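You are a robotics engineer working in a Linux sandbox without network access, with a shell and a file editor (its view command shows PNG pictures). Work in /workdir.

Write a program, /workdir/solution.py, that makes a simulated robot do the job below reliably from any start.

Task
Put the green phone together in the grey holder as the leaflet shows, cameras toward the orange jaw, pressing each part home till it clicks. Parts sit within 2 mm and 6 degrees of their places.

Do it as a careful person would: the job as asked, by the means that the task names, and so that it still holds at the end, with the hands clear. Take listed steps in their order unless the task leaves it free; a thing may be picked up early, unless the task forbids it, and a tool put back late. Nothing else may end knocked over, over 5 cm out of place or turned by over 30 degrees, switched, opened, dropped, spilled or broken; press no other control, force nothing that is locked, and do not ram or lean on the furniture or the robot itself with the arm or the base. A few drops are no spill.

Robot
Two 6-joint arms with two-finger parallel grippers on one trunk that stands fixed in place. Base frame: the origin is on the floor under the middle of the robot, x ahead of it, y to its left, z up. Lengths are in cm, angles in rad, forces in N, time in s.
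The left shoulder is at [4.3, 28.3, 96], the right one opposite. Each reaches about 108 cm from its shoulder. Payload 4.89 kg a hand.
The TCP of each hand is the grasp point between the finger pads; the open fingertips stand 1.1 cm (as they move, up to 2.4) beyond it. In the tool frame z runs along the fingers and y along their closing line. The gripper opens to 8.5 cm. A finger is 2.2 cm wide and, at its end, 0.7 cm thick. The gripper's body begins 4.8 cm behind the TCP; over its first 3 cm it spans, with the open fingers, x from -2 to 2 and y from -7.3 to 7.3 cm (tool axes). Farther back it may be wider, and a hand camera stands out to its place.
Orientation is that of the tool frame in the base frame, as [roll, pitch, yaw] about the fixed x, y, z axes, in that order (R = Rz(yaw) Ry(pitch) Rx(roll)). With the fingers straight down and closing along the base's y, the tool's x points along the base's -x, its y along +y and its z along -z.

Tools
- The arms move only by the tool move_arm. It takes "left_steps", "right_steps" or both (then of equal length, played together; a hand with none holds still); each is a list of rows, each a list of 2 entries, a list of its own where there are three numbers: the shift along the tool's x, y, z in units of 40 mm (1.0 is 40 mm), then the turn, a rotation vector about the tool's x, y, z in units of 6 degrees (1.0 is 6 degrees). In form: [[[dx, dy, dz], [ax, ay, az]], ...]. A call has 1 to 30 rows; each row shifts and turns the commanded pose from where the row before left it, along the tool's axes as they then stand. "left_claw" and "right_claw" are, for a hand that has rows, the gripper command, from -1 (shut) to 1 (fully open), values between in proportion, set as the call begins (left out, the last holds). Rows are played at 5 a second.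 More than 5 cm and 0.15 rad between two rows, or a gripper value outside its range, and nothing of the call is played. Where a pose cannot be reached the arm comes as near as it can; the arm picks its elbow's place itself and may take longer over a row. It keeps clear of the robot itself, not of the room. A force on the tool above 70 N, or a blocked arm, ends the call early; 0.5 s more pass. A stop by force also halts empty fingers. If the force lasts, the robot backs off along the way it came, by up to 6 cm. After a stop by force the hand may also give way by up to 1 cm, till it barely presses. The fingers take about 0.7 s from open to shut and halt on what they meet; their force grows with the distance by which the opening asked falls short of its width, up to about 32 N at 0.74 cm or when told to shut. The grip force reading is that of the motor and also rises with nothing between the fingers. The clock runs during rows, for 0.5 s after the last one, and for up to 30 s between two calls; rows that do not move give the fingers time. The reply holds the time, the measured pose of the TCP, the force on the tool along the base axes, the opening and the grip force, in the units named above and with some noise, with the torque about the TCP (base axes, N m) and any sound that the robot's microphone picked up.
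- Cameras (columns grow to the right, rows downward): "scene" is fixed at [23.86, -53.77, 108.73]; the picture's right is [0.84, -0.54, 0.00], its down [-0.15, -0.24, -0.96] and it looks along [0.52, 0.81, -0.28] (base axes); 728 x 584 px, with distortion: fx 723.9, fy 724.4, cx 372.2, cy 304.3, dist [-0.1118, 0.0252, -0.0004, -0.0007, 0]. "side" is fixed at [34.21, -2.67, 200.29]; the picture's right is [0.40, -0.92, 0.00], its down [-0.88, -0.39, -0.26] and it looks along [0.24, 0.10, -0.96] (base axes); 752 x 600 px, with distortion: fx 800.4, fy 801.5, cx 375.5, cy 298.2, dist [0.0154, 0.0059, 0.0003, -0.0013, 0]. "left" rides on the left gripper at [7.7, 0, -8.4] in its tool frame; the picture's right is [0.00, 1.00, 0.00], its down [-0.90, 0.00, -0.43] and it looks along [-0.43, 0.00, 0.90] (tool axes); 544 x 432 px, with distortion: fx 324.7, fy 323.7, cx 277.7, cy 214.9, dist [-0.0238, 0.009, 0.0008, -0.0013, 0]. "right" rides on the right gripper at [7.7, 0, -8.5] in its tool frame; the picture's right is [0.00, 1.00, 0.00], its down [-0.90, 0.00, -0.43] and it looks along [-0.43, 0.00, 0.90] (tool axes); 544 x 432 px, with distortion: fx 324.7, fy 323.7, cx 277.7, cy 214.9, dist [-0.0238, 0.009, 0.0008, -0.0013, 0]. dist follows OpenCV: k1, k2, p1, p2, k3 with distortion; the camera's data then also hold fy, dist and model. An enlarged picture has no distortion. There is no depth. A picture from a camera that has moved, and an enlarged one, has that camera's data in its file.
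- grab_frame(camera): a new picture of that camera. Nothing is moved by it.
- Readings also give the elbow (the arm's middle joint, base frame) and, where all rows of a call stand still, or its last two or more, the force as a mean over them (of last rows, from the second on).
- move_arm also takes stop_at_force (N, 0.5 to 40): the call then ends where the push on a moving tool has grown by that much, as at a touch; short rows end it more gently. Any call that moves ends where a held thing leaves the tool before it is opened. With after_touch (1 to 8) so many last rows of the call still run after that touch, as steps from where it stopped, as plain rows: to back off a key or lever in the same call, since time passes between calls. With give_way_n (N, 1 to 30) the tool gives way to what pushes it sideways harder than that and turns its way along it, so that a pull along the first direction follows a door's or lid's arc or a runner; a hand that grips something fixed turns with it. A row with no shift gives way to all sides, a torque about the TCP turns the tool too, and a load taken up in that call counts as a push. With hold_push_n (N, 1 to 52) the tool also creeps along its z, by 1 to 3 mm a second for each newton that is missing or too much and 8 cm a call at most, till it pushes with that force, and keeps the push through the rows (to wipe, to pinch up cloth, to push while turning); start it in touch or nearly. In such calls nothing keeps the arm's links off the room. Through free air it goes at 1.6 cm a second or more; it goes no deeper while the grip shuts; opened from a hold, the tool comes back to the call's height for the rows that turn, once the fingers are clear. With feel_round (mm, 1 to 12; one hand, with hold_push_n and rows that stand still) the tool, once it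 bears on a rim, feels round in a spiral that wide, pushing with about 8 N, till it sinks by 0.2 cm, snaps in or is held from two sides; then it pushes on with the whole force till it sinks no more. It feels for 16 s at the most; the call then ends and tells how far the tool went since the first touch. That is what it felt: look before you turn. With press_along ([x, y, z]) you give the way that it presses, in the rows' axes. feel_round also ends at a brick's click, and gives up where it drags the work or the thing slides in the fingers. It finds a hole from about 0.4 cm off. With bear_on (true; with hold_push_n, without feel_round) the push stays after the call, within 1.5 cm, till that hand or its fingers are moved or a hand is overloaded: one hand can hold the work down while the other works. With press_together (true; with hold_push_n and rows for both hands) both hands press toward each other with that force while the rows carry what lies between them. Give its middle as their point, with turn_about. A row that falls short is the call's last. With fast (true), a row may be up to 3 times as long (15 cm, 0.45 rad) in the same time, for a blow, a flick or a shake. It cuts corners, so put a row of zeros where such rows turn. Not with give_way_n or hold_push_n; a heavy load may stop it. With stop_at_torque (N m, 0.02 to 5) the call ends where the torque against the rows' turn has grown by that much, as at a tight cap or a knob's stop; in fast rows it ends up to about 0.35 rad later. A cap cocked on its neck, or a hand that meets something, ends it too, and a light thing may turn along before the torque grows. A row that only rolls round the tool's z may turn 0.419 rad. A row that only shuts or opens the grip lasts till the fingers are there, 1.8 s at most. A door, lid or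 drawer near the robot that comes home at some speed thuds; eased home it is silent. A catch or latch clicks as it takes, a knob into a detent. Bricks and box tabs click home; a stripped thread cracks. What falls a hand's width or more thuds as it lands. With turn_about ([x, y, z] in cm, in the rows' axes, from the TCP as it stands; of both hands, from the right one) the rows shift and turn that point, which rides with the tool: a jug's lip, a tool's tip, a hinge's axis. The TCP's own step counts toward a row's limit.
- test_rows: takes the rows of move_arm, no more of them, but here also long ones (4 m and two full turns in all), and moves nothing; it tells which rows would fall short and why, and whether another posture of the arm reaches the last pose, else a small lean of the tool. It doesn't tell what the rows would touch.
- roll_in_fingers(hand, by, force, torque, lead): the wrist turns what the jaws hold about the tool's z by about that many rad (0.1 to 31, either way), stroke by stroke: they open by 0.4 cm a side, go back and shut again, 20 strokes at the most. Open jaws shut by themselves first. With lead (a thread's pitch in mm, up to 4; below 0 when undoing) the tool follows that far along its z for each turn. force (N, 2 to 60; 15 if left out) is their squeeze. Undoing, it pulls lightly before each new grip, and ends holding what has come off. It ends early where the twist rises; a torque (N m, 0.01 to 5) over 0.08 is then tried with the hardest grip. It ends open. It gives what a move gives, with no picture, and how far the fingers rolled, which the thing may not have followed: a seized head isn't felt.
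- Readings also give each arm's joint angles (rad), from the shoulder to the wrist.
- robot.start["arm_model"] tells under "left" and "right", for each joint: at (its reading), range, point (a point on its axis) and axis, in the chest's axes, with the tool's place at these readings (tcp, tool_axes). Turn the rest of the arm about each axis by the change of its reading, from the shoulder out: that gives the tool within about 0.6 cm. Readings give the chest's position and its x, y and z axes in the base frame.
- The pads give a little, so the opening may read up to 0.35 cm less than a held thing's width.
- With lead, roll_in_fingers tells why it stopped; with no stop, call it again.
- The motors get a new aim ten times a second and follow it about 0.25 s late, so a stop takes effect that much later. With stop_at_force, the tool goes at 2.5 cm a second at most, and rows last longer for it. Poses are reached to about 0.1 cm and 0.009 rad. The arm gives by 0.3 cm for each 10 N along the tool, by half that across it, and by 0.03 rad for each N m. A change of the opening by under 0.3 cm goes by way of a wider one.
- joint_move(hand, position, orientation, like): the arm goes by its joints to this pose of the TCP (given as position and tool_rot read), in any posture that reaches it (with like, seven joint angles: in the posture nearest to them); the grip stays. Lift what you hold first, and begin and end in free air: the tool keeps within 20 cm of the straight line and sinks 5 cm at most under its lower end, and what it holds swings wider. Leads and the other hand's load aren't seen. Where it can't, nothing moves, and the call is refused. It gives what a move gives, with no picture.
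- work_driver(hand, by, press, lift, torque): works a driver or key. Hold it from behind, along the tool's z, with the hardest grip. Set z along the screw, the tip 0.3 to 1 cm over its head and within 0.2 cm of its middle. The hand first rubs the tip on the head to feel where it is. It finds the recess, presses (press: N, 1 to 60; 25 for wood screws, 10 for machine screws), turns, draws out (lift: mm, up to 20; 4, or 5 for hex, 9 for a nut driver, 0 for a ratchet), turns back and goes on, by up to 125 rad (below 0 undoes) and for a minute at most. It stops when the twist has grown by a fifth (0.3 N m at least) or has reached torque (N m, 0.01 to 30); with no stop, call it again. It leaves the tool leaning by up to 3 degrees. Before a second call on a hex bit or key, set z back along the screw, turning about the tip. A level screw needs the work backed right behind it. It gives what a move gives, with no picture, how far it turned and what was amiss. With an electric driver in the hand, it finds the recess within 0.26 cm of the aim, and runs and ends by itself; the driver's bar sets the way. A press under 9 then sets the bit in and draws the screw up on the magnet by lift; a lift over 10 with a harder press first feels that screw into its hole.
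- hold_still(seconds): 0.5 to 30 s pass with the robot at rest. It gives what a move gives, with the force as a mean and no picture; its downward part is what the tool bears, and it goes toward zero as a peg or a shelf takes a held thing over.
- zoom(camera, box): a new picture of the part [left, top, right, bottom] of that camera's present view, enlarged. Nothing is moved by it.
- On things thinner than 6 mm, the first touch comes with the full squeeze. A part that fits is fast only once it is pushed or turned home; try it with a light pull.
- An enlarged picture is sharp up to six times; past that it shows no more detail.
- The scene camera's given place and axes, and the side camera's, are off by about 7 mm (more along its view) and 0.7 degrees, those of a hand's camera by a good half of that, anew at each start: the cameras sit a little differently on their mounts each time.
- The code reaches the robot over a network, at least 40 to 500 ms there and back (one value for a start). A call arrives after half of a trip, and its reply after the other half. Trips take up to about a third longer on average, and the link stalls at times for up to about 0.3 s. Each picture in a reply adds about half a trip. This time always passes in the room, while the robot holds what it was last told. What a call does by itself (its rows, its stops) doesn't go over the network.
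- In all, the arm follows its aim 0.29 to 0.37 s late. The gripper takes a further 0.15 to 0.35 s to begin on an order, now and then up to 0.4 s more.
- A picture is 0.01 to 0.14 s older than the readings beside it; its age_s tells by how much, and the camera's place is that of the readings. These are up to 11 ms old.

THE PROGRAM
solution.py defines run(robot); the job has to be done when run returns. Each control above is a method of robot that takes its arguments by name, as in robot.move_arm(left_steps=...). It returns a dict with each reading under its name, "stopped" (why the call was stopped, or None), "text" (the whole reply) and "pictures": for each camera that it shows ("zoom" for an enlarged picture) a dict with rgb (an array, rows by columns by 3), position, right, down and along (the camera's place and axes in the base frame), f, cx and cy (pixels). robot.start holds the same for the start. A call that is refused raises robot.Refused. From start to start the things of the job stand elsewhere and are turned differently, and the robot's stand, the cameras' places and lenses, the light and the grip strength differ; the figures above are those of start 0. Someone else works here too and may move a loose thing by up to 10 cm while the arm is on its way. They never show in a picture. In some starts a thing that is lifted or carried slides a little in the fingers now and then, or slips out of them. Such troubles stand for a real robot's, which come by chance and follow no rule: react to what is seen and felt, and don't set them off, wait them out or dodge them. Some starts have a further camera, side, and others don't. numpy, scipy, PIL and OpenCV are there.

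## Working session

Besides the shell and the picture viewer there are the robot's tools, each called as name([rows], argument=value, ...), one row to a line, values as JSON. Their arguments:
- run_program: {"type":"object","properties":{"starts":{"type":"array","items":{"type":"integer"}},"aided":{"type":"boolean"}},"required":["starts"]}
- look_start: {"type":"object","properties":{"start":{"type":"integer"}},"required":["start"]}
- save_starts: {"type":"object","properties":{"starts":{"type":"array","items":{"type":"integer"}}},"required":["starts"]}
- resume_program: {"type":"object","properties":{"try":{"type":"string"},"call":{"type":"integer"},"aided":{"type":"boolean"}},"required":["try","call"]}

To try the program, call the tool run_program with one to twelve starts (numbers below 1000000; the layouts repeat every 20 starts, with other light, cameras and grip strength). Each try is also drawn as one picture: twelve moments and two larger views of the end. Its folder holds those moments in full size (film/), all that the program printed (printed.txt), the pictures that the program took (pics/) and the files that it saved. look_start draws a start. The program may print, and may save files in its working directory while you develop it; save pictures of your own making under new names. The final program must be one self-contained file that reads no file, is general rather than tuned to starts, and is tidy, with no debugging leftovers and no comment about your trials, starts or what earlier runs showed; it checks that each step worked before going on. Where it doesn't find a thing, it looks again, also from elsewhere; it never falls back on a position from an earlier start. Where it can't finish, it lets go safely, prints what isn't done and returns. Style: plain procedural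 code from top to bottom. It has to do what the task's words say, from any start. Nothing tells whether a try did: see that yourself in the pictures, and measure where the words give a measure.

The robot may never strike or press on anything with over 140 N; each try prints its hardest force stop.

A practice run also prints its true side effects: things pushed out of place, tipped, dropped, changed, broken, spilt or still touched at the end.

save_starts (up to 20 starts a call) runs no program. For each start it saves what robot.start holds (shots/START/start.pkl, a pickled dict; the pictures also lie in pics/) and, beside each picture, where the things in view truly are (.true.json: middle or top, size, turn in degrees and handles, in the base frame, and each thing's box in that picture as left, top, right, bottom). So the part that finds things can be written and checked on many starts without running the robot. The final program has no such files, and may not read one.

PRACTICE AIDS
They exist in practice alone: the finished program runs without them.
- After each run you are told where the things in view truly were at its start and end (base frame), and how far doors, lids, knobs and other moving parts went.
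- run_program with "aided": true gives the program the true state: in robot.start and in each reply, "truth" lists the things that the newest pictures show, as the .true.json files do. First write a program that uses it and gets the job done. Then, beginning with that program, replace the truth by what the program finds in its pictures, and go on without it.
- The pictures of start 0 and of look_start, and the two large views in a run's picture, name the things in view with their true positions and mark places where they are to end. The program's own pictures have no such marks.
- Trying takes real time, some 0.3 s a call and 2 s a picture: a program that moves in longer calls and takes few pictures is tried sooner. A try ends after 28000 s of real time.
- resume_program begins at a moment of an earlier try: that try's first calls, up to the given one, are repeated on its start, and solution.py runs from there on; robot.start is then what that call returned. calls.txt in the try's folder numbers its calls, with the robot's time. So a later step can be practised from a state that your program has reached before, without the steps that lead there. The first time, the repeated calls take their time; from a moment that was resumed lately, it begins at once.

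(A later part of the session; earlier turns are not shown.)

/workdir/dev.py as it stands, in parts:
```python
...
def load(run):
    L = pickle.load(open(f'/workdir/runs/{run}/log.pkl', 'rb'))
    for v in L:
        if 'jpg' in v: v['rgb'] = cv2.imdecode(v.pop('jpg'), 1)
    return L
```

run_program(starts=[72,73,74,75,76,77,78,79,80,81,82,83])

```text
start 72: the program ran to its end; ended at 753 s after 511 calls; force stops 0; side effects: none; picture: runs/030_start72/film.png
truly, at the start (base frame, cm): bare phone frame middle [75.5, 21.8, 75.5], turned -90.0 degrees; main board middle [70.3, -3.4, 75.4], turned -89.0 degrees; main camera middle [81.3, -2.3, 75.5], turned -89.0 degrees; earpiece middle [76.4, -13.0, 75.4], turned -89.0 degrees; wide camera middle [76.2, -7.6, 75.5], turned -89.0 degrees; usb board middle [81.6, -12.9, 75.4], turned -89.0 degrees; vibration motor middle [81.4, -7.5, 75.4], turned -89.0 degrees; loudspeaker middle [76.1, -2.4, 75.5], turned -89.0 degrees; slim battery middle [82.9, 30.2, 75.4], turned -90.0 degrees; board cover middle [70.5, -11.4, 75.3], turned -89.0 degrees; port cover middle [65.2, -7.9, 75.3], turned -89.0 degrees; green back shell middle [59.5, 25.8, 74.4], turned -180.0 degrees; large parts mat middle [75.5, 26.0, 74.6], turned -90.0 degrees; red tape gun middle [77.4, 50.4, 76.9], turned 10.0 degrees; small parts mat middle [73.6, -7.7, 74.6], turned -89.0 degrees; green phone leaflet middle [96.9, 10.0, 88.5], turned -90.0 degrees
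truly, at the end (base frame, cm): bare phone frame middle [75.0, 10.0, 76.3], turned -90.0 degrees; main board middle [78.8, 9.1, 76.5], turned -90.0 degrees; main camera middle [80.4, 11.8, 76.6], turned -91.0 degrees; earpiece middle [80.8, 9.9, 76.6], turned -91.0 degrees; wide camera middle [78.8, 11.8, 76.6], turned -90.0 degrees; usb board middle [69.4, 11.1, 76.5], turned -90.0 degrees; vibration motor middle [70.6, 11.6, 76.6], turned -91.0 degrees; loudspeaker middle [70.0, 8.4, 76.6], turned -90.0 degrees; slim battery middle [74.3, 10.0, 76.6], turned -90.0 degrees; board cover middle [78.8, 9.1, 76.8], turned -90.0 degrees; port cover middle [69.4, 11.1, 76.8], turned -91.0 degrees; green back shell middle [75.0, 10.0, 76.8], turned -90.0 degrees; large parts mat middle [75.5, 26.0, 74.6], turned -90.0 degrees; red tape gun middle [77.4, 50.4, 76.9], turned 10.0 degrees; brown return carton right bottom flap middle [66.3, 70.0, 74.4], turned to -0.0 degrees (shut 90.0, open 0.0); brown return carton back bottom flap middle [65.9, 73.0, 75.1], turned to 0.0 degrees (shut 90.0, open 0.0)
truly, parts that move: brown return carton right bottom flap turns from 90 (shut) to 0 (open) degrees: -0 at the start, -0 to -0 on the way, -0 at the end; light switch rocker turns from -7 (shut) to 7 (open) degrees: 7 at the start, 7 to 7 on the way, 7 at the end; brown return carton back bottom flap turns from 90 (shut) to 0 (open) degrees: 0 at the start, 0 to 0 on the way, 0 at the end; brown return carton right top flap turns from 90 (shut) to 0 (open) degrees: -0 at the start, -0 to -0 on the way, -0 at the end
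The phone is together.
calls 377 pictures 134 real 1033

start 73: the program ran to its end; ended at 741 s after 528 calls; force stops 0; side effects: none; picture: runs/030_start73/film.png
truly, at the start (base frame, cm): bare phone frame middle [67.0, 21.9, 75.5], turned -85.0 degrees; main board middle [62.5, -4.7, 75.4], turned -90.0 degrees; main camera middle [73.5, -3.9, 75.5], turned -90.0 degrees; earpiece middle [68.3, -14.5, 75.4], turned -90.0 degrees; wide camera middle [68.3, -9.1, 75.5], turned -90.0 degrees; usb board middle [73.5, -14.5, 75.4], turned -90.0 degrees; vibration motor middle [73.5, -9.1, 75.4], turned -90.0 degrees; loudspeaker middle [68.3, -3.9, 75.5], turned -90.0 degrees; slim battery middle [73.6, 30.9, 75.4], turned -85.0 degrees; board cover middle [62.5, -12.7, 75.3], turned -90.0 degrees; port cover middle [57.3, -9.1, 75.3], turned -90.0 degrees; green back shell middle [60.7, 29.7, 75.0], turned -85.0 degrees; large parts mat middle [66.6, 26.1, 74.6], turned -85.0 degrees; small parts mat middle [65.7, -9.1, 74.6], turned -90.0 degrees
truly, at the end (base frame, cm): bare phone frame middle [70.0, 10.0, 76.3], turned -90.0 degrees; main board middle [73.8, 9.1, 76.5], turned -90.0 degrees; main camera middle [75.4, 11.8, 76.6], turned -90.0 degrees; earpiece middle [75.8, 9.9, 76.6], turned -89.0 degrees; wide camera middle [73.8, 11.8, 76.6], turned -90.0 degrees; usb board middle [64.4, 11.1, 76.5], turned -90.0 degrees; vibration motor middle [65.6, 11.6, 76.6], turned -90.0 degrees; loudspeaker middle [65.0, 8.4, 76.6], turned -90.0 degrees; slim battery middle [69.3, 10.0, 76.6], turned -90.0 degrees; board cover middle [73.8, 9.1, 76.8], turned -91.0 degrees; port cover middle [64.4, 11.1, 76.8], turned -90.0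 degrees; green back shell middle [70.0, 10.0, 76.8], turned -90.0 degrees; large parts mat middle [66.6, 26.1, 74.6], turned -85.0 degrees; red tape gun middle [72.4, 50.4, 76.9], turned 10.0 degrees; brown return carton right bottom flap middle [61.3, 70.0, 74.4], turned to -0.0 degrees (shut 90.0, open 0.0); brown return carton back bottom flap middle [60.9, 73.0, 75.1], turned to 0.0 degrees (shut 90.0, open 0.0)
truly, parts that move: light switch rocker turns from -7 (shut) to 7 (open) degrees: 7 at the start, 7 to 7 on the way, 7 at the end; brown return carton right bottom flap turns from 90 (shut) to 0 (open) degrees: -0 at the start, -0 to -0 on the way, -0 at the end; brown return carton back bottom flap turns from 90 (shut) to 0 (open) degrees: 0 at the start, 0 to 0 on the way, 0 at the end; brown return carton right top flap turns from 90 (shut) to 0 (open) degrees: -0 at the start, -0 to -0 on the way, -0 at the end
The phone is together.
calls 389 pictures 139 real 993

start 74: the program ran to its end; ended at 1106 s after 581 calls; force stops 0; side effects: none; picture: runs/030_start74/film.png
truly, at the start (base frame, cm): bare phone frame middle [82.6, 6.5, 75.5], turned -84.0 degrees; main board middle [78.0, -14.3, 75.4], turned -100.0 degrees; main camera middle [89.0, -15.5, 75.5], turned -100.0 degrees; earpiece middle [81.9, -24.9, 75.4], turned -100.0 degrees; wide camera middle [82.9, -19.6, 75.5], turned -100.0 degrees; usb board middle [87.0, -25.9, 75.4], turned -100.0 degrees; vibration motor middle [88.0, -20.6, 75.4], turned -100.0 degrees; loudspeaker middle [83.8, -14.5, 75.5], turned -100.0 degrees; slim battery middle [89.2, 15.6, 75.4], turned -84.0 degrees; board cover middle [76.5, -22.1, 75.3], turned -100.0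 degrees; port cover middle [72.1, -17.6, 75.3], turned -100.0 degrees; green back shell middle [76.2, 14.3, 75.0], turned -84.0 degrees; small parts mat middle [80.3, -19.2, 74.6], turned -100.0 degrees; large parts mat middle [82.2, 10.7, 74.6], turned -84.0 degrees
truly, at the end (base frame, cm): bare phone frame middle [85.0, -5.0, 76.3], turned -90.0 degrees; main board middle [88.8, -5.9, 76.5], turned -90.0 degrees; main camera middle [90.4, -3.2, 76.6], turned -90.0 degrees; earpiece middle [90.8, -5.1, 76.6], turned -89.0 degrees; wide camera middle [88.8, -3.2, 76.6], turned -90.0 degrees; usb board middle [79.4, -3.9, 76.5], turned -90.0 degrees; vibration motor middle [80.6, -3.4, 76.6], turned -91.0 degrees; loudspeaker middle [79.9, -6.6, 76.6], turned -91.0 degrees; slim battery middle [84.3, -5.0, 76.6], turned -91.0 degrees; board cover middle [88.8, -5.9, 76.8], turned -90.0 degrees; port cover middle [79.4, -3.9, 76.8], turned -91.0 degrees; green back shell middle [85.0, -5.0, 76.8], turned -90.0 degrees; brown return carton right bottom flap middle [76.3, 55.0, 74.4], turned to -0.0 degrees (shut 90.0, open 0.0); brown return carton back bottom flap middle [75.9, 58.0, 75.1], turned to 0.0 degrees (shut 90.0, open 0.0); small parts mat middle [80.3, -19.2, 74.6], turned -100.0 degrees; brown return carton back wall middle [84.0, 58.0, 75.1], turned to 178.0 degrees (shut 90.0, open 0.0)
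truly, parts that move: light switch rocker turns from -7 (shut) to 7 (open) degrees: 7 at the start, 7 to 7 on the way, 7 at the end; brown return carton right bottom flap turns from 90 (shut) to 0 (open) degrees: -0 at the start, -0 to -0 on the way, -0 at the end; brown return carton back bottom flap turns from 90 (shut) to 0 (open) degrees: 0 at the start, 0 to 0 on the way, 0 at the end; brown return carton back wall turns from 90 (shut) to 0 (open) degrees: 178 at the start, 178 to 178 on the way, 178 at the end; brown return carton back top flap turns from 90 (shut) to 0 (open) degrees: 0 at the start, 0 to 0 on the way, 0 at the end
The phone is together.
calls 439 pictures 142 real 1234

start 75: the program ran to its end; ended at 731 s after 506 calls; force stops 0; side effects: none; picture: runs/030_start75/film.png
truly, at the start (base frame, cm): bare phone frame middle [80.6, 11.0, 75.5], turned -89.0 degrees; main board middle [77.3, -15.0, 75.4], turned -90.0 degrees; main camera middle [88.3, -14.2, 75.5], turned -90.0 degrees; earpiece middle [83.0, -24.8, 75.4], turned -90.0 degrees; wide camera middle [83.0, -19.4, 75.5], turned -90.0 degrees; usb board middle [88.2, -24.8, 75.4], turned -90.0 degrees; vibration motor middle [88.2, -19.4, 75.4], turned -90.0 degrees; loudspeaker middle [83.1, -14.2, 75.5], turned -90.0 degrees; slim battery middle [87.9, 19.5, 75.4], turned -89.0 degrees; board cover middle [77.2, -23.0, 75.3], turned -90.0 degrees; port cover middle [72.0, -19.4, 75.3], turned -90.0 degrees; green back shell middle [66.5, 13.5, 74.7], turned -178.0 degrees; small parts mat middle [80.4, -19.4, 74.6], turned -90.0 degrees; large parts mat middle [80.5, 15.2, 74.6], turned -89.0 degrees
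truly, at the end (base frame, cm): bare phone frame middle [80.0, 0.0, 76.3], turned -90.0 degrees; main board middle [83.8, -0.9, 76.5], turned -90.0 degrees; main camera middle [85.4, 1.8, 76.6], turned -90.0 degrees; earpiece middle [85.8, -0.1, 76.6], turned -90.0 degrees; wide camera middle [83.8, 1.8, 76.6], turned -89.0 degrees; usb board middle [74.4, 1.1, 76.5], turned -90.0 degrees; vibration motor middle [75.6, 1.6, 76.6], turned -90.0 degrees; loudspeaker middle [74.9, -1.6, 76.6], turned -90.0 degrees; slim battery middle [79.3, 0.0, 76.6], turned -90.0 degrees; board cover middle [83.8, -0.9, 76.8], turned -91.0 degrees; port cover middle [74.4, 1.1, 76.8], turned -91.0 degrees; green back shell middle [80.0, 0.0, 76.8], turned -90.0 degrees; brown return carton right bottom flap middle [71.3, 60.0, 74.4], turned to -0.0 degrees (shut 90.0, open 0.0); brown return carton back bottom flap middle [70.9, 63.0, 75.1], turned to 0.0 degrees (shut 90.0, open 0.0); red tape gun middle [82.4, 40.4, 76.9], turned 10.0 degrees; brown return carton right wall middle [79.0, 60.0, 74.4], turned to 2.0 degrees (shut 90.0, open 0.0)
truly, parts that move: light switch rocker turns from -7 (shut) to 7 (open) degrees: 7 at the start, 7 to 7 on the way, 7 at the end; brown return carton right bottom flap turns from 90 (shut) to 0 (open) degrees: -0 at the start, -0 to -0 on the way, -0 at the end; brown return carton back bottom flap turns from 90 (shut) to 0 (open) degrees: 0 at the start, 0 to 0 on the way, 0 at the end; brown return carton right wall turns from 90 (shut) to 0 (open) degrees: 2 at the start, 2 to 2 on the way, 2 at the end; brown return carton right top flap turns from 90 (shut) to 0 (open) degrees: -0 at the start, -0 to -0 on the way, -0 at the end
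The phone is together.
calls 373 pictures 133 real 971

start 76: the program ran to its end; ended at 854 s after 584 calls; force stops 0; side effects: none; picture: runs/030_start76/film.png
truly, at the start (base frame, cm): bare phone frame middle [89.6, 5.1, 75.5], turned -94.0 degrees; main board middle [80.9, -16.8, 75.4], turned -88.0 degrees; main camera middle [91.8, -15.6, 75.5], turned -88.0 degrees; earpiece middle [87.0, -26.4, 75.4], turned -88.0 degrees; wide camera middle [86.8, -21.0, 75.5], turned -88.0 degrees; usb board middle [92.2, -26.2, 75.4], turned -88.0 degrees; vibration motor middle [92.0, -20.8, 75.4], turned -88.0 degrees; loudspeaker middle [86.6, -15.8, 75.5], turned -88.0 degrees; slim battery middle [97.6, 13.0, 75.4], turned -94.0 degrees; board cover middle [81.2, -24.8, 75.3], turned -88.0 degrees; port cover middle [75.8, -21.4, 75.3], turned -88.0 degrees; green back shell middle [84.6, 13.9, 75.0], turned -94.0 degrees; small parts mat middle [84.2, -21.1, 74.6], turned -88.0 degrees
truly, at the end (base frame, cm): bare phone frame middle [90.0, -5.0, 76.3], turned -90.0 degrees; main board middle [93.8, -5.9, 76.5], turned -90.0 degrees; main camera middle [95.4, -3.2, 76.6], turned -91.0 degrees; earpiece middle [95.8, -5.1, 76.6], turned -90.0 degrees; wide camera middle [93.8, -3.2, 76.6], turned -91.0 degrees; usb board middle [84.4, -3.9, 76.5], turned -90.0 degrees; vibration motor middle [85.6, -3.4, 76.6], turned -90.0 degrees; loudspeaker middle [84.9, -6.6, 76.6], turned -90.0 degrees; slim battery middle [89.3, -5.0, 76.6], turned -90.0 degrees; board cover middle [93.8, -5.9, 76.8], turned -87.0 degrees; port cover middle [84.4, -3.9, 76.8], turned -90.0 degrees; green back shell middle [90.0, -5.0, 76.8],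 turned -90.0 degrees; brown return carton right bottom flap middle [81.3, 55.0, 74.4], turned to -0.0 degrees (shut 90.0, open 0.0); brown return carton back bottom flap middle [80.9, 58.0, 75.1], turned to 0.0 degrees (shut 90.0, open 0.0)
truly, parts that move: light switch rocker turns from -7 (shut) to 7 (open) degrees: 7 at the start, 7 to 7 on the way, 7 at the end; brown return carton right bottom flap turns from 90 (shut) to 0 (open) degrees: -0 at the start, -0 to -0 on the way, -0 at the end; brown return carton back bottom flap turns from 90 (shut) to 0 (open) degrees: 0 at the start, 0 to 0 on the way, 0 at the end; brown return carton right top flap turns from 90 (shut) to 0 (open) degrees: -0 at the start, -0 to -0 on the way, -0 at the end
The phone is together.
calls 447 pictures 137 real 1133

start 77: the program ran to its end; ended at 755 s after 518 calls; force stops 0; side effects: none; picture: runs/030_start77/film.png
truly, at the start (base frame, cm): bare phone frame middle [85.5, 16.8, 75.5], turned -90.0 degrees; main board middle [76.4, -8.6, 75.4], turned -79.0 degrees; main camera middle [87.1, -5.8, 75.5], turned -79.0 degrees; earpiece middle [83.9, -17.2, 75.4], turned -79.0 degrees; wide camera middle [82.9, -11.9, 75.5], turned -79.0 degrees; usb board middle [89.0, -16.2, 75.4], turned -79.0 degrees; vibration motor middle [88.0, -10.9, 75.4], turned -79.0 degrees; loudspeaker middle [82.0, -6.8, 75.5], turned -79.0 degrees; slim battery middle [92.9, 25.2, 75.4], turned -90.0 degrees; board cover middle [77.9, -16.5, 75.3], turned -79.0 degrees; port cover middle [72.1, -13.9, 75.3], turned -79.0 degrees; green back shell middle [70.5, 20.2, 74.6], turned -171.0 degrees; large parts mat middle [85.5, 21.0, 74.6], turned -90.0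 degrees; small parts mat middle [80.4, -12.4, 74.6], turned -79.0 degrees
truly, at the end (base frame, cm): bare phone frame middle [85.0, 5.0, 76.3], turned -90.0 degrees; main board middle [88.8, 4.1, 76.5], turned -90.0 degrees; main camera middle [90.4, 6.8, 76.6], turned -90.0 degrees; earpiece middle [90.8, 4.9, 76.6], turned -90.0 degrees; wide camera middle [88.8, 6.8, 76.6], turned -90.0 degrees; usb board middle [79.4, 6.1, 76.5], turned -90.0 degrees; vibration motor middle [80.6, 6.6, 76.6], turned -90.0 degrees; loudspeaker middle [79.9, 3.4, 76.6], turned -89.0 degrees; slim battery middle [84.3, 5.0, 76.6], turned -90.0 degrees; board cover middle [88.8, 4.1, 76.8], turned -91.0 degrees; port cover middle [79.4, 6.1, 76.8], turned -90.0 degrees; green back shell middle [85.0, 5.0, 76.8], turned -90.0 degrees; brown return carton right bottom flap middle [76.3, 65.0, 74.4], turned to -0.0 degrees (shut 90.0, open 0.0); brown return carton back bottom flap middle [75.9, 68.0, 75.1], turned to 0.0 degrees (shut 90.0, open 0.0); red tape gun middle [87.4, 45.4, 76.9], turned 10.0 degrees
truly, parts that move: light switch rocker turns from -7 (shut) to 7 (open) degrees: 7 at the start, 7 to 7 on the way, 7 at the end; brown return carton right bottom flap turns from 90 (shut) to 0 (open) degrees: -0 at the start, -0 to -0 on the way, -0 at the end; brown return carton back bottom flap turns from 90 (shut) to 0 (open) degrees: 0 at the start, 0 to 0 on the way, 0 at the end; brown return carton right top flap turns from 90 (shut) to 0 (open) degrees: -0 at the start, -0 to -0 on the way, -0 at the end
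The phone is together.
calls 383 pictures 135 real 1001

start 78: the program ran to its end; ended at 774 s after 496 calls; force stops 0; side effects: none; picture: runs/030_start78/film.png
truly, at the start (base frame, cm): bare phone frame middle [73.5, 28.0, 75.5], turned -77.0 degrees; main board middle [67.4, 5.7, 75.4], turned -92.0 degrees; main camera middle [78.4, 6.2, 75.5], turned -92.0 degrees; earpiece middle [72.9, -4.3, 75.4], turned -92.0 degrees; wide camera middle [73.0, 1.1, 75.5], turned -92.0 degrees; usb board middle [78.1, -4.4, 75.4], turned -92.0 degrees; vibration motor middle [78.2, 1.0, 75.4], turned -92.0 degrees; loudspeaker middle [73.2, 6.3, 75.5], turned -92.0 degrees; slim battery middle [78.8, 37.8, 75.4], turned -77.0 degrees; board cover middle [67.1, -2.3, 75.3], turned -92.0 degrees; port cover middle [62.0, 1.4, 75.3], turned -92.0 degrees; green back shell middle [66.1, 34.8, 75.0], turned -77.0 degrees; small parts mat middle [70.4, 1.2, 74.6], turned -92.0 degrees; large parts mat middle [72.5, 32.0, 74.6], turned -77.0 degrees; green phone leaflet middle [96.6, 13.4, 88.5], turned -93.0 degrees; red tape gun middle [77.4, 55.4, 76.9], turned 10.0 degrees
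truly, at the end (base frame, cm): bare phone frame middle [75.0, 15.0, 76.3], turned -90.0 degrees; main board middle [78.8, 14.1, 76.5], turned -90.0 degrees; main camera middle [80.4, 16.8, 76.6], turned -90.0 degrees; earpiece middle [80.8, 14.9, 76.6], turned -90.0 degrees; wide camera middle [78.8, 16.8, 76.6], turned -91.0 degrees; usb board middle [69.4, 16.1, 76.5], turned -91.0 degrees; vibration motor middle [70.6, 16.6, 76.6], turned -90.0 degrees; loudspeaker middle [70.0, 13.4, 76.6], turned -90.0 degrees; slim battery middle [74.3, 15.0, 76.6], turned -90.0 degrees; board cover middle [78.8, 14.1, 76.8], turned -90.0 degrees; port cover middle [69.4, 16.1, 76.8], turned -90.0 degrees; green back shell middle [75.0, 15.0, 76.8], turned -90.0 degrees; large parts mat middle [72.5, 32.0, 74.6], turned -77.0 degrees; red tape gun middle [77.4, 55.4, 76.9], turned 10.0 degrees
truly, parts that move: light switch rocker turns from -7 (shut) to 7 (open) degrees: 7 at the start, 7 to 7 on the way, 7 at the end; brown return carton right top flap turns from 90 (shut) to 0 (open) degrees: -0 at the start, -0 to -0 on the way, -0 at the end
The phone is together.
calls 363 pictures 133 real 988

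start 79: the program ran to its end; ended at 891 s after 527 calls; force stops 0; side effects: none; picture: runs/030_start79/film.png
truly, at the start (base frame, cm): bare phone frame middle [85.5, 21.8, 75.5], turned -90.0 degrees; main board middle [77.4, -3.5, 75.4], turned -83.0 degrees; main camera middle [88.2, -1.4, 75.5], turned -83.0 degrees; earpiece middle [84.3, -12.5, 75.4], turned -83.0 degrees; wide camera middle [83.7, -7.1, 75.5], turned -83.0 degrees; usb board middle [89.5, -11.9, 75.4], turned -83.0 degrees; vibration motor middle [88.8, -6.5, 75.4], turned -83.0 degrees; loudspeaker middle [83.0, -2.0, 75.5], turned -83.0 degrees; slim battery middle [92.9, 30.2, 75.4], turned -90.0 degrees; board cover middle [78.3, -11.4, 75.3], turned -83.0 degrees; port cover middle [72.7, -8.5, 75.3], turned -83.0 degrees; green back shell middle [72.3, 18.6, 74.7], turned -8.0 degrees; large parts mat middle [85.5, 26.0, 74.6], turned -90.0 degrees; small parts mat middle [81.1, -7.4, 74.6], turned -83.0 degrees; red tape gun middle [87.4, 50.4, 76.9], turned 10.0 degrees
truly, at the end (base frame, cm): bare phone frame middle [85.0, 10.0, 76.3], turned -90.0 degrees; main board middle [88.8, 9.1, 76.5], turned -90.0 degrees; main camera middle [90.4, 11.8, 76.6], turned -90.0 degrees; earpiece middle [90.8, 9.9, 76.6], turned -90.0 degrees; wide camera middle [88.8, 11.8, 76.6], turned -90.0 degrees; usb board middle [79.4, 11.1, 76.5], turned -89.0 degrees; vibration motor middle [80.6, 11.6, 76.6], turned -89.0 degrees; loudspeaker middle [80.0, 8.4, 76.6], turned -90.0 degrees; slim battery middle [84.3, 10.0, 76.6], turned -90.0 degrees; board cover middle [88.8, 9.1, 76.8], turned -90.0 degrees; port cover middle [79.4, 11.1, 76.8], turned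 -90.0 degrees; green back shell middle [85.0, 10.0, 76.8], turned -90.0 degrees; large parts mat middle [85.5, 26.0, 74.6], turned -90.0 degrees
truly, parts that move: light switch rocker turns from -7 (shut) to 7 (open) degrees: 7 at the start, 7 to 7 on the way, 7 at the end; brown return carton right top flap turns from 90 (shut) to 0 (open) degrees: -0 at the start, -0 to -0 on the way, -0 at the end
The phone is together.
calls 392 pictures 135 real 1097

start 80: the program ran to its end; ended at 1068 s after 624 calls; force stops 0; side effects: none; picture: runs/030_start80/film.png
truly, at the start (base frame, cm): bare phone frame middle [70.7, 23.8, 75.5], turned -90.0 degrees; main board middle [62.4, 1.2, 75.4], turned -95.0 degrees; main camera middle [73.4, 1.1, 75.5], turned -95.0 degrees; earpiece middle [67.4, -9.1, 75.4], turned -95.0 degrees; wide camera middle [67.8, -3.7, 75.5], turned -95.0 degrees; usb board middle [72.6, -9.5, 75.4], turned -95.0 degrees; vibration motor middle [73.0, -4.1, 75.4], turned -95.0 degrees; loudspeaker middle [68.2, 1.5, 75.5], turned -95.0 degrees; slim battery middle [78.1, 32.2, 75.4], turned -90.0 degrees; board cover middle [61.8, -6.8, 75.3], turned -95.0 degrees; port cover middle [56.9, -2.8, 75.3], turned -95.0 degrees; green back shell middle [56.2, 32.0, 74.6], turned 174.0 degrees; large parts mat middle [70.7, 28.0, 74.6], turned -90.0 degrees; small parts mat middle [65.2, -3.5, 74.6], turned -95.0 degrees; red tape gun middle [72.4, 50.4, 76.9], turned 10.0 degrees; green phone leaflet middle [92.2, 13.7, 88.5], turned -89.0 degrees
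truly, at the end (base frame, cm): bare phone frame middle [70.0, 10.0, 76.3], turned -90.0 degrees; main board middle [73.8, 9.1, 76.5], turned -90.0 degrees; main camera middle [75.4, 11.8, 76.6], turned -91.0 degrees; earpiece middle [75.8, 9.9, 76.6], turned -90.0 degrees; wide camera middle [73.8, 11.8, 76.6], turned -92.0 degrees; usb board middle [64.4, 11.1, 76.5], turned -90.0 degrees; vibration motor middle [65.6, 11.6, 76.6], turned -91.0 degrees; loudspeaker middle [65.0, 8.4, 76.6], turned -90.0 degrees; slim battery middle [69.3, 10.0, 76.6], turned -90.0 degrees; board cover middle [73.8, 9.1, 76.8], turned -92.0 degrees; port cover middle [64.4, 11.1, 76.8], turned -92.0 degrees; green back shell middle [70.0, 10.0, 76.8], turned -90.0 degrees; large parts mat middle [70.7, 28.1, 74.6], turned -90.0 degrees; red tape gun middle [72.4, 50.4, 76.9], turned 10.0 degrees; brown return carton right bottom flap middle [61.3, 70.0, 74.4], turned to -0.0 degrees (shut 90.0, open 0.0); brown return carton back bottom flap middle [60.9, 73.0, 75.1], turned to 0.0 degrees (shut 90.0, open 0.0)
truly, parts that move: light switch rocker turns from -7 (shut) to 7 (open) degrees: 7 at the start, 7 to 7 on the way, 7 at the end; brown return carton right bottom flap turns from 90 (shut) to 0 (open) degrees: -0 at the start, -0 to -0 on the way, -0 at the end; brown return carton back bottom flap turns from 90 (shut) to 0 (open) degrees: 0 at the start, 0 to 0 on the way, 0 at the end; brown return carton right top flap turns from 90 (shut) to 0 (open) degrees: -0 at the start, -0 to -0 on the way, -0 at the end
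The phone is together.
calls 480 pictures 144 real 1231

start 81: the program ran to its end; ended at 808 s after 539 calls; force stops 0; side effects: none; picture: runs/030_start81/film.png
truly, at the start (base frame, cm): bare phone frame middle [68.1, 12.0, 75.5], turned -90.0 degrees; main board middle [62.9, -13.8, 75.4], turned -92.0 degrees; main camera middle [73.9, -13.4, 75.5], turned -92.0 degrees; earpiece middle [68.3, -23.8, 75.4], turned -92.0 degrees; wide camera middle [68.5, -18.4, 75.5], turned -92.0 degrees; usb board middle [73.5, -24.0, 75.4], turned -92.0 degrees; vibration motor middle [73.7, -18.6, 75.4], turned -92.0 degrees; loudspeaker middle [68.7, -13.2, 75.5], turned -92.0 degrees; slim battery middle [75.4, 20.5, 75.4], turned -90.0 degrees; board cover middle [62.6, -21.8, 75.3], turned -92.0 degrees; port cover middle [57.6, -18.0, 75.3], turned -92.0 degrees; green back shell middle [62.4, 20.4, 75.0], turned -90.0 degrees; large parts mat middle [68.1, 16.2, 74.6], turned -90.0 degrees; green phone leaflet middle [90.8, 4.2, 88.5], turned -86.0 degrees; small parts mat middle [65.9, -18.3, 74.6], turned -92.0 degrees; red tape gun middle [72.4, 40.4, 76.9], turned 10.0 degrees
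truly, at the end (base frame, cm): bare phone frame middle [70.0, 0.0, 76.3], turned -90.0 degrees; main board middle [73.8, -0.9, 76.5], turned -89.0 degrees; main camera middle [75.4, 1.8, 76.6], turned -90.0 degrees; earpiece middle [75.8, -0.1, 76.6], turned -90.0 degrees; wide camera middle [73.8, 1.8, 76.6], turned -90.0 degrees; usb board middle [64.4, 1.1, 76.5], turned -90.0 degrees; vibration motor middle [65.6, 1.6, 76.6], turned -89.0 degrees; loudspeaker middle [65.0, -1.6, 76.6], turned -89.0 degrees; slim battery middle [69.3, 0.0, 76.6], turned -90.0 degrees; board cover middle [73.8, -0.9, 76.8], turned -89.0 degrees; port cover middle [64.4, 1.1, 76.8], turned -90.0 degrees; green back shell middle [70.0, 0.0, 76.8], turned -90.0 degrees; red tape gun middle [72.4, 40.4, 76.9], turned 10.0 degrees; brown return carton right bottom flap middle [61.3, 60.0, 74.4], turned to -0.0 degrees (shut 90.0, open 0.0); brown return carton back bottom flap middle [60.9, 63.0, 75.1], turned to 0.0 degrees (shut 90.0, open 0.0); small parts mat middle [65.9, -18.3, 74.6], turned -92.0 degrees
truly, parts that move: light switch rocker turns from -7 (shut) to 7 (open) degrees: 7 at the start, 7 to 7 on the way, 7 at the end; brown return carton right bottom flap turns from 90 (shut) to 0 (open) degrees: -0 at the start, -0 to -0 on the way, -0 at the end; brown return carton back bottom flap turns from 90 (shut) to 0 (open) degrees: 0 at the start, 0 to 0 on the way, 0 at the end
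The phone is together.
calls 401 pictures 138 real 1040

start 82: the program ran to its end; ended at 802 s after 533 calls; force stops 0; side effects: none; picture: runs/030_start82/film.png
truly, at the start (base frame, cm): bare phone frame middle [77.2, 19.6, 75.5], turned -102.0 degrees; main board middle [74.6, -4.6, 75.4], turned -94.0 degrees; main camera middle [85.6, -4.5, 75.5], turned -94.0 degrees; earpiece middle [79.6, -14.7, 75.4], turned -94.0 degrees; wide camera middle [80.0, -9.4, 75.5], turned -94.0 degrees; usb board middle [84.8, -15.1, 75.4], turned -94.0 degrees; vibration motor middle [85.2, -9.7, 75.4], turned -94.0 degrees; loudspeaker middle [80.4, -4.2, 75.5], turned -94.0 degrees; slim battery middle [86.2, 26.3, 75.4], turned -102.0 degrees; board cover middle [74.0, -12.5, 75.3], turned -94.0 degrees; port cover middle [69.1, -8.6, 75.3], turned -94.0 degrees; green back shell middle [73.5, 29.0, 75.0], turned -102.0 degrees; large parts mat middle [78.1, 23.7, 74.6], turned -102.0 degrees; small parts mat middle [77.4, -9.2, 74.6], turned -94.0 degrees; red tape gun middle [82.4, 45.4, 76.9], turned 10.0 degrees
truly, at the end (base frame, cm): bare phone frame middle [80.0, 5.0, 76.3], turned -90.0 degrees; main board middle [83.8, 4.1, 76.5], turned -90.0 degrees; main camera middle [85.4, 6.8, 76.6], turned -90.0 degrees; earpiece middle [85.8, 4.9, 76.6], turned -90.0 degrees; wide camera middle [83.8, 6.8, 76.6], turned -90.0 degrees; usb board middle [74.4, 6.1, 76.5], turned -90.0 degrees; vibration motor middle [75.6, 6.6, 76.6], turned -90.0 degrees; loudspeaker middle [75.0, 3.4, 76.6], turned -90.0 degrees; slim battery middle [79.3, 5.0, 76.6], turned -90.0 degrees; board cover middle [83.8, 4.1, 76.8], turned -91.0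 degrees; port cover middle [74.4, 6.1, 76.8], turned -90.0 degrees; green back shell middle [80.0, 5.0, 76.8], turned -90.0 degrees; large parts mat middle [78.1, 23.7, 74.6], turned -102.0 degrees; red tape gun middle [82.4, 45.4, 76.9], turned 10.0 degrees; brown return carton right bottom flap middle [71.3, 65.0, 74.4], turned to -0.0 degrees (shut 90.0, open 0.0); brown return carton back bottom flap middle [70.9, 68.0, 75.1], turned to 0.0 degrees (shut 90.0, open 0.0)
truly, parts that move: light switch rocker turns from -7 (shut) to 7 (open) degrees: 7 at the start, 7 to 7 on the way, 7 at the end; brown return carton right bottom flap turns from 90 (shut) to 0 (open) degrees: -0 at the start, -0 to -0 on the way, -0 at the end; brown return carton back bottom flap turns from 90 (shut) to 0 (open) degrees: 0 at the start, 0 to 0 on the way, 0 at the end; brown return carton right top flap turns from 90 (shut) to 0 (open) degrees: -0 at the start, -0 to -0 on the way, -0 at the end; brown return carton right wall turns from 90 (shut) to 0 (open) degrees: 2 at the start, 2 to 2 on the way, 2 at the end
The phone is together.
calls 398 pictures 135 real 1060

start 83: the program ran to its end; ended at 825 s after 563 calls; force stops 0; side effects: none; picture: runs/030_start83/film.png
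truly, at the start (base frame, cm): bare phone frame middle [80.7, 10.9, 75.5], turned -87.0 degrees; main board middle [79.0, -11.0, 75.4], turned -95.0 degrees; main camera middle [90.0, -11.2, 75.5], turned -95.0 degrees; earpiece middle [83.9, -21.3, 75.4], turned -95.0 degrees; wide camera middle [84.3, -15.9, 75.5], turned -95.0 degrees; usb board middle [89.0, -21.8, 75.4], turned -95.0 degrees; vibration motor middle [89.5, -16.4, 75.4], turned -95.0 degrees; loudspeaker middle [84.8, -10.7, 75.5], turned -95.0 degrees; slim battery middle [87.7, 19.7, 75.4], turned -87.0 degrees; board cover middle [78.2, -19.0, 75.3], turned -95.0 degrees; port cover middle [73.4, -14.9, 75.3], turned -95.0 degrees; green back shell middle [74.7, 19.0, 75.0], turned -87.0 degrees; small parts mat middle [81.8, -15.7, 74.6], turned -95.0 degrees; large parts mat middle [80.5, 15.1, 74.6], turned -87.0 degrees
truly, at the end (base frame, cm): bare phone frame middle [80.0, 0.0, 76.3], turned -90.0 degrees; main board middle [83.8, -0.9, 76.5], turned -90.0 degrees; main camera middle [85.4, 1.8, 76.6], turned -91.0 degrees; earpiece middle [85.8, -0.1, 76.6], turned -91.0 degrees; wide camera middle [83.8, 1.8, 76.6], turned -91.0 degrees; usb board middle [74.4, 1.1, 76.5], turned -91.0 degrees; vibration motor middle [75.6, 1.6, 76.6], turned -91.0 degrees; loudspeaker middle [74.9, -1.6, 76.6], turned -90.0 degrees; slim battery middle [79.3, 0.0, 76.6], turned -90.0 degrees; board cover middle [83.8, -0.9, 76.8], turned -90.0 degrees; port cover middle [74.4, 1.1, 76.8], turned -90.0 degrees; green back shell middle [80.0, 0.0, 76.8], turned -90.0 degrees; brown return carton right bottom flap middle [71.3, 60.0, 74.4], turned to -0.0 degrees (shut 90.0, open 0.0); brown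 return carton back bottom flap middle [70.9, 63.0, 75.1], turned to 0.0 degrees (shut 90.0, open 0.0); red tape gun middle [82.4, 40.4, 76.9], turned 10.0 degrees; brown return carton right wall middle [79.0, 60.0, 74.4], turned to 2.0 degrees (shut 90.0, open 0.0)
truly, parts that move: light switch rocker turns from -7 (shut) to 7 (open) degrees: 7 at the start, 7 to 7 on the way, 7 at the end; brown return carton right bottom flap turns from 90 (shut) to 0 (open) degrees: -0 at the start, -0 to -0 on the way, -0 at the end; brown return carton back bottom flap turns from 90 (shut) to 0 (open) degrees: 0 at the start, 0 to 0 on the way, 0 at the end; brown return carton right wall turns from 90 (shut) to 0 (open) degrees: 2 at the start, 2 to 2 on the way, 2 at the end; brown return carton right top flap turns from 90 (shut) to 0 (open) degrees: -0 at the start, -0 to -0 on the way, -0 at the end
The phone is together.
calls 425 pictures 138 real 1063
```

```bash
cd /workdir; for d in runs/030_start*; do echo "$d snaps $(grep -c snap $d/moves.txt) pops $(grep -c 'pop' $d/moves.txt) lost $(grep -c '# lost' $d/moves.txt) drags $(grep -c '# drag' $d/moves.txt) downs $(grep -c '# down' $d/moves.txt) thud $(grep -c thud $d/moves.txt) short $(grep -c 'out of reach' $d/moves.txt)"; done; cat ev.py | head -20; python3 ev.py 030 | cut -c1-200 | head -30
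```

```text
runs/030_start72 snaps 12 pops 0 lost 0 drags 0 downs 12 thud 0 short 0
runs/030_start73 snaps 12 pops 0 lost 0 drags 0 downs 12 thud 0 short 0
runs/030_start74 snaps 12 pops 0 lost 0 drags 0 downs 12 thud 0 short 0
runs/030_start75 snaps 12 pops 0 lost 0 drags 0 downs 12 thud 0 short 0
runs/030_start76 snaps 14 pops 2 lost 0 drags 0 downs 12 thud 0 short 0
runs/030_start77 snaps 12 pops 0 lost 0 drags 0 downs 12 thud 0 short 0
runs/030_start78 snaps 12 pops 0 lost 0 drags 0 downs 12 thud 0 short 1
runs/030_start79 snaps 12 pops 0 lost 0 drags 0 downs 12 thud 0 short 0
runs/030_start80 snaps 12 pops 0 lost 0 drags 0 downs 13 thud 0 short 0
runs/030_start81 snaps 12 pops 0 lost 0 drags 0 downs 12 thud 0 short 0
runs/030_start82 snaps 12 pops 0 lost 0 drags 0 downs 12 thud 0 short 0
runs/030_start83 snaps 12 pops 0 lost 0 drags 0 downs 12 thud 0 short 0
import sys, pickle, numpy as np, glob
from numpy.linalg import inv, norm
from scipy.spatial.transform import Rotation
np.set_printoptions(suppress=True, linewidth=200, precision=2)
for d in sorted(sum([glob.glob(f'/workdir/runs/{a}*') for a in sys.argv[1:]], [])):
    try: N = pickle.load(open(d + '/notes.pkl', 'rb'))
    except Exception: continue
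    out = []
    for i, n in enumerate(N):
        rel = inv(n['ref']) @ n['pose'] if n['ref'] is not None and n['ref'].shape == (4, 4) else n['pose']
        if n['kind'] == 'check' and (n['share'] < .6 or norm(rel[:3, 3]) > .15): out.append('CHECK %s %.2f %s' % (n['name'], n['share'], rel[:3, 3]))
        if n['kind'] == 'lost': out.append('LOST %s held=%d t=%d' % (n['name'], n['share'], n['time']))
        if n['kind'] == 'measure' and n['share'] < .6 and N[i-1]['kind'] == 'scout' and N[i-1]['share'] > .45: out.append('MEAS %s %.2f' % (n['name'], n['share']))
        if n['kind'] == 'slid' and n['share'] > .7 and norm(rel[:3, 3]) > .25: out.append('slid %s %s t=%d' % (n['name'], rel[:3, 3], n['time']))
    print(d.split('/')[-1], out)
030_start72 []
030_start73 ['slid battery [ 0.02 -0.04 -0.54] t=543']
030_start74 []
030_start75 []
030_start76 ['slid back shell [-0.24 -0.07  0.14] t=815']
030_start77 []
030_start78 []
030_start79 ['slid back shell [-0.09 -0.07 -0.27] t=853']
030_start80 []
030_start81 []
030_start82 ['slid battery [-0.03 -0.02 -0.33] t=617']
030_start83 []
```

```bash
cd /workdir; grep -n -B7 -A6 "pop" runs/030_start76/moves.txt | cut -c1-215 | head -44; echo ....; grep -B2 -A2 "out of reach" runs/030_start78/moves.txt | cut -c1-330; echo ....; python3 summ.py 030_start80 2>/dev/null | cut -c1-200 | head -20
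```

```text
147-152 r t 240.5 n 1 at [95.5  -5.17 79.52] miss [-0.02 -0.06  0.  ] rot [-1.  1. -2.] F [-0.3, 0.1, -1.2] w 1.81 35.8 q4 0.39 
148-153 r t 241.4 n 1 at [95.51 -5.05 79.51] miss [-0.01  0.06 -0.01] rot [-1.  1. -2.] F [0.6, -0.4, 0.9] w 1.81 35.8 q4 0.39 
149-154 r t 242.4 n 1 at [95.51 -5.05 79.5 ] miss [-0.01  0.06 -0.02] rot [-1.  1. -2.] F [-0.6, -0.5, -0.5] w 1.81 35.9 q4 0.39 
150-155 r t 243.4 n 1 at [95.51 -5.15 79.48] miss [-0.01 -0.04 -0.04] rot [-1.  1. -2.] F [-0.2, -1.0, 0.3] w 1.81 35.7 q4 0.39 
151-156 r t 244.3 n 1 at [95.52 -5.14 79.5 ] miss [ 0.   -0.03 -0.02] rot [-1.  1. -2.] F [-0.6, -0.8, -0.1] w 1.81 35.6 q4 0.39 
152-157 r t 246.2 n 8 at [95.54 -5.1  79.16] miss [0.02 0.01 0.71] rot [-1.  1. -2.] F [0.6, -0.5, 1.0] w 1.81 36.0 q4 0.39 stopped in row 6 (
153-    # touch r earpiece q 1.00 [0.02 0.01 0.41] [-0.   0.1 -0.1] views [] 
154:158 r t 248.0 n 2 at [95.53 -5.12 79.12] miss [-0.01 -0.02  0.08] rot [-1.  1. -2.] F [-0.1, -0.4, 1.4] w 2.19 0.1 q4 0.39 heard: pop
155-    # released r  q 0.00 [95.53 -5.12 79.12] [-180.    16.   179.6] views [] 
156-159 r t 249.2 n 2 at [95.54 -5.09 80.61] miss [0.01 0.02 0.  ] rot [-1.  1. -2.] F [-0.8, 1.0, -0.2] w 2.19 0.0 q4 0.38 
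157-160 r t 250.6 n 3 at [96.16 -2.07 82.25] miss [-0.18  0.03  0.08] rot [ 1. -3. -6.] F [0.18, 0.09, 0.58] w 2.81 0.0 q4 0.39 
158-162 r t 252.2 n 4 at [97.06 -8.09 81.97] miss [ 0.12  0.01 -0.11] rot [ 0. -4. -6.] F [-0.12, -0.26, 0.01] w 2.81 0.1 q4 0.34 
159-    # measure r earpiece q 0.85 [-0.01 -0.01  0.12] [ 0.  -0.1 -0.7] views [49, 50] 
160-    # lies r earpiece q 0.00 [-0.01 -0.01  0.12] [ 0.  -0.1 -0.7] views [] 
--
231-    # held r main camera q 0.84 [0.01 0.01 0.01] [ 0.4 -0.5 -0. ] views [58] 
232-    # slid r main camera q 0.95 [-0.1   0.01  0.1 ] [ 0.5 -0.1  0. ] views [58] 
233-222 r t 335.9 n 1 at [95.27 -3.16 79.63] miss [0.   0.04 0.11] rot [ 2. -1.  2.] F [0.5, 0.1, 0.1] w 1.52 35.7 q4 0.41 
234-223 r t 336.8 n 1 at [95.35 -3.19 79.51] miss [ 0.08  0.01 -0.01] rot [ 2. -1.  2.] F [0.3, 0.2, -0.5] w 1.52 36.2 q4 0.40 
235-224 r t 337.8 n 1 at [95.3  -3.2  79.52] miss [ 0.03  0.   -0.  ] rot [ 2. -1.  2.] F [0.1, 0.7, 0.1] w 1.52 35.9 q4 0.41 
236-225 r t 339.3 n 7 at [95.26 -3.2  79.33] miss [-0.01  0.    0.86] rot [ 2. -1.  2.] F [-0.5, 0.9, 1.5] w 1.52 35.9 q4 0.41 stopped in row 5 (
237-    # touch r main camera q 1.00 [-0.01  0.01  0.56] [ 0.1 -0.1  0.1] views [] 
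238:226 r t 341.2 n 2 at [95.27 -3.28 79.27] miss [ 0.01 -0.08  0.06] rot [-2. -2.  1.] F [-0.5, -1.2, 3.1] w 1.83 0.9 q4 0.41 heard: pop
239-    # released r  q 0.00 [95.27 -3.28 79.27] [-179.8   18.3  179.9] views [] 
240-227 r t 342.1 n 1 at [95.28 -3.22 80.46] miss [ 0.01  0.04 -0.14] rot [ 2. -1.  2.] F [-0.7, 0.1, 0.4] w 1.83 0.1 q4 0.41 
241-228 r t 343.5 n 3 at [95.66 -0.07 82.27] miss [-0.13  0.14  0.08] rot [-3. -1. -3.] F [0.25, 0.19, 0.3] w 2.5 0.0 q4 0.40 
242-230 r t 345.2 n 4 at [96.42 -6.17 82.15] miss [0.02 0.04 0.03] rot [ 2. -4. -3.] F [0.19, -0.42, -0.21] w 2.5 0.2 q4 0.41 
243-    # measure r main camera q 0.99 [-0.05  0.05  0.15] [-0.2 -0.4 -0.6] views [59, 60] 
244-    # lies r main camera q 0.00 [-0.05  0.05  0.15] [-0.2 -0.4 -0.6] views [] 
....
 21 r t 38.3 n 6 at [73.42 18.04 98.35] miss [-0.04  0.07 -0.1 ] rot [-4. -1.  1.] F [0.0, -0.1, 0.39] w 8.52 0.1 q4 0.39 
 23 r t 40.2 n 5 at [65.91 14.92 96.64] miss [-0.05 -0.05  0.06] rot [ 3. -0.  2.] F [-0.15, -0.78, -0.07] w 8.52 0.0 q4 1.25 
 25 r t 42.5 n 5 at [66.69 22.65 95.34] miss [-0.08 -0.61  0.16] rot [25. -5. 18.] F [0.3, -0.2, 0.3] w 8.52 0.1 q4 0.50 right hand out of reach, approached as far as the arm can: row 3 (row 3: the arm would meet the other arm; short by 0.6 cm and 0.035 rad)
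 27 r t 46.7 n 12 at [74.25 12.83 98.32] miss [-0.01  0.04 -0.06] rot [-4. -0.  1.] F [-0.03, 0.23, -0.16] w 8.52 0.2 q4 0.46 
    # calibrate r holder q 0.86 [75.   14.98 74.  ] [ 0.   0.  -0.3] views [7, 8, 9, 10, 11, 12] [ 0.376  0.304 -0.136 -0.005 -0.002  0.001]
....
030_start80 The phone is together. calls 480 pictures 144 real 1231  
  back shel s34 M91 l:c85 DOWN(7,22,69) M92 l:c93 h93 t(5,-3,5) 
```

```bash
cd /workdir; python3 - <<'E'
import pickle,glob,numpy as np
from numpy.linalg import inv
for run in ('025','030'):
    o=[];t=[];q=[]
    for d in sorted(glob.glob(f'runs/{run}_*')):
        for n in pickle.load(open(d+'/notes.pkl','rb')):
            if n['kind']=='down': o.append((inv(n['ref'])@n['pose'])[:3,3])
            if n['kind']=='check': q.append([n['share'],np.linalg.norm(n['pose'][:3,3]-n['ref'][:3,3])])
    o=np.array(o);q=np.array(q); print(run,len(o),'std',o.std(0).round(3),'max',abs(o).max(0).round(2),'check share min/5%',q[:,0].min().round(2),np.percentile(q[:,0],5).round(2),'shift max',q[:,1].max().round(2))
E
grep -B7 -A3 "# down . back shell" runs/030_start80/moves.txt | cut -c1-170 | head -24; grep -B1 -A1 "snap" runs/030_start76/moves.txt | grep "# press" | cut -c1-40 | uniq | tr '\n' ';'
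```

```text
025 154 std [0.032 0.047 0.141] max [0.14 0.26 0.7 ] check share min/5% 0.64 0.85 shift max 0.08
030 145 std [0.028 0.033 0.07 ] max [0.07 0.22 0.69] check share min/5% 0.71 0.84 shift max 0.1
575 l t 978.4 n 11 at [60.29 35.18 88.36] miss [-0.11  0.2  -0.14] rot [-4. -0.  9.] F [0.51, 0.32, -0.51] w 6.8 0.0 q4 1.94 
577 l t 980.7 n 4 at [60.33 29.08 88.42] miss [-0.07  0.1  -0.08] rot [-4. -0.  9.] F [-0.1, -0.6, 0.28] w 6.8 0.0 q4 1.91 
    # measure l back shell q 0.91 [ 0.1  -0.3  -1.08] [3.6 0.2 4.3] views [133, 134] 
    # lies l back shell q 0.00 [-13.84  21.92  -2.21] [  3.6   0.2 -95.5] views [] 
579 l t 986.0 n 14 at [56.2  31.73 79.34] miss [ 0.11 -0.21  0.04] rot [-4. -0.  7.] F [-0.04, 0.38, -0.06] w 6.61 0.0 q4 2.16 
    # check l back shell q 0.85 [-0.09 -0.03  0.03] [ 0.7 -0.5  0. ] views [135] 
581 l t 992.1 n 23 at [56.26 31.85 76.72] miss [ 0.17 -0.09  0.71] rot [-4. -2.  7.] F [-1.4, -0.1, 0.6] w 6.61 0.1 q4 2.17 stopped in row 23 
    # down l back shell q 0.00 [0.07 0.22 0.69] [ 0.1 -0.2  0.4] views [] 
582 l t 993.7 n 3 at [56.18 31.83 79.87] miss [-0.08 -0.02 -0.17] rot [-4. -0.  8.] F [-0.2, 0.3, 0.4] w 6.61 0.0 q4 2.16 
583 l t 997.6 n 14 at [60.11 35.12 87.34] miss [ 0.02  0.19 -0.09] rot [-4. -0.  9.] F [-0.15, 0.12, 0.27] w 6.79 0.1 q4 1.96 
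585 l t 1000.0 n 4 at [60.04 28.86 87.46] miss [-0.05 -0.07  0.03] rot [-4. -0.  7.] F [0.36, -0.91, 0.14] w 6.79 0.1 q4 1.93 
    # measure l back shell q 0.92 [-0.04 -0.02  0.01] [ 0. -0.  0.] views [136, 137] 
    # lies l back shell q 0.00 [-13.85  21.96  -2.2 ] [  3.6   0.2 -95.5] views [] 
587 l t 1005.2 n 14 at [56.05 29.58 79.27] miss [ 0.22  0.08 -0.03] rot [ 1. -2. 10.] F [0.12, -0.03, -0.08] w 6.66 0.1 q4 2.15 
    # check l back shell q 0.93 [ 0.02 -0.01  0.01] [ 0.3 -0.   0. ] views [138] 
589 l t 1011.4 n 22 at [55.73 29.48 76.01] miss [-0.1  -0.02 -0.01] rot [ 1. -2. 10.] F [0.3, 0.5, 0.2] w 6.66 0.0 q4 2.17 
590 l t 1012.6 n 1 at [55.73 29.48 76.02] miss [-0.1  -0.02 -0.  ] rot [ 1. -2. 10.] F [0.9, 0.1, -0.3] w 6.66 0.1 q4 2.17 
591 l t 1013.9 n 1 at [55.83 29.51 76.03] miss [-0.    0.01  0.01] rot [ 1. -2. 10.] F [-0.2, -0.5, 0.4] w 6.66 0.1 q4 2.17 
    # down l back shell q 0.00 [-0.02 -0.02  0.01] [0.1 0.1 0.6] views [] 
592 l t 1015.5 n 1 at [55.89 29.52 76.08] miss [0.06 0.01 0.05] rot [ 1.  0. 10.] F [0.47, -0.22, 1.29] w 6.01 0.1 q4 2.17 
593 l t 1017.5 n 1 at [55.91 29.51 76.12] miss [ 0.04 -0.01  0.06] rot [ 0.  2. 10.] F [0.79, 0.58, 3.49] w 5.8 1.3 q4 2.17 
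594 l t 1020.0 n 1 at [55.91 29.51 76.13] miss [ 0.01 -0.    0.03] rot [-1.  2.  8.] F [0.38, 0.43, 3.48] w 5.8 13.5 q4 2.17 
    # press l frame q 3.00 [-0.02 -0.03 ;    # press l frame q 6.00 [-0.02 -0.03 ;    # press r main board q 3.00 [-0.01  ;    # press r earpiece q 3.00 [-0.01 -0.;    # press r main board q 3.00 [0. 0. 0;    # press r main camera q 3.00 [-0.05 ;    # press r earpiece q 3.00 [0. 0. 0.];    # press r wide camera q 3.00 [-0.02 ;    # press r usb board q 3.00 [-0.02  0;    # press r vibration motor q 3.00 [-0;    # press r loudspeaker q 3.00 [-0.01 ;    # press l battery q 3.00 [-0.02 -0.0;    # press r board cover q 3.00 [ 0.01 ;    # press r port cover q 3.00 [0.01 0.;    # press l back shell q 3.00 [-0.12  ;
```

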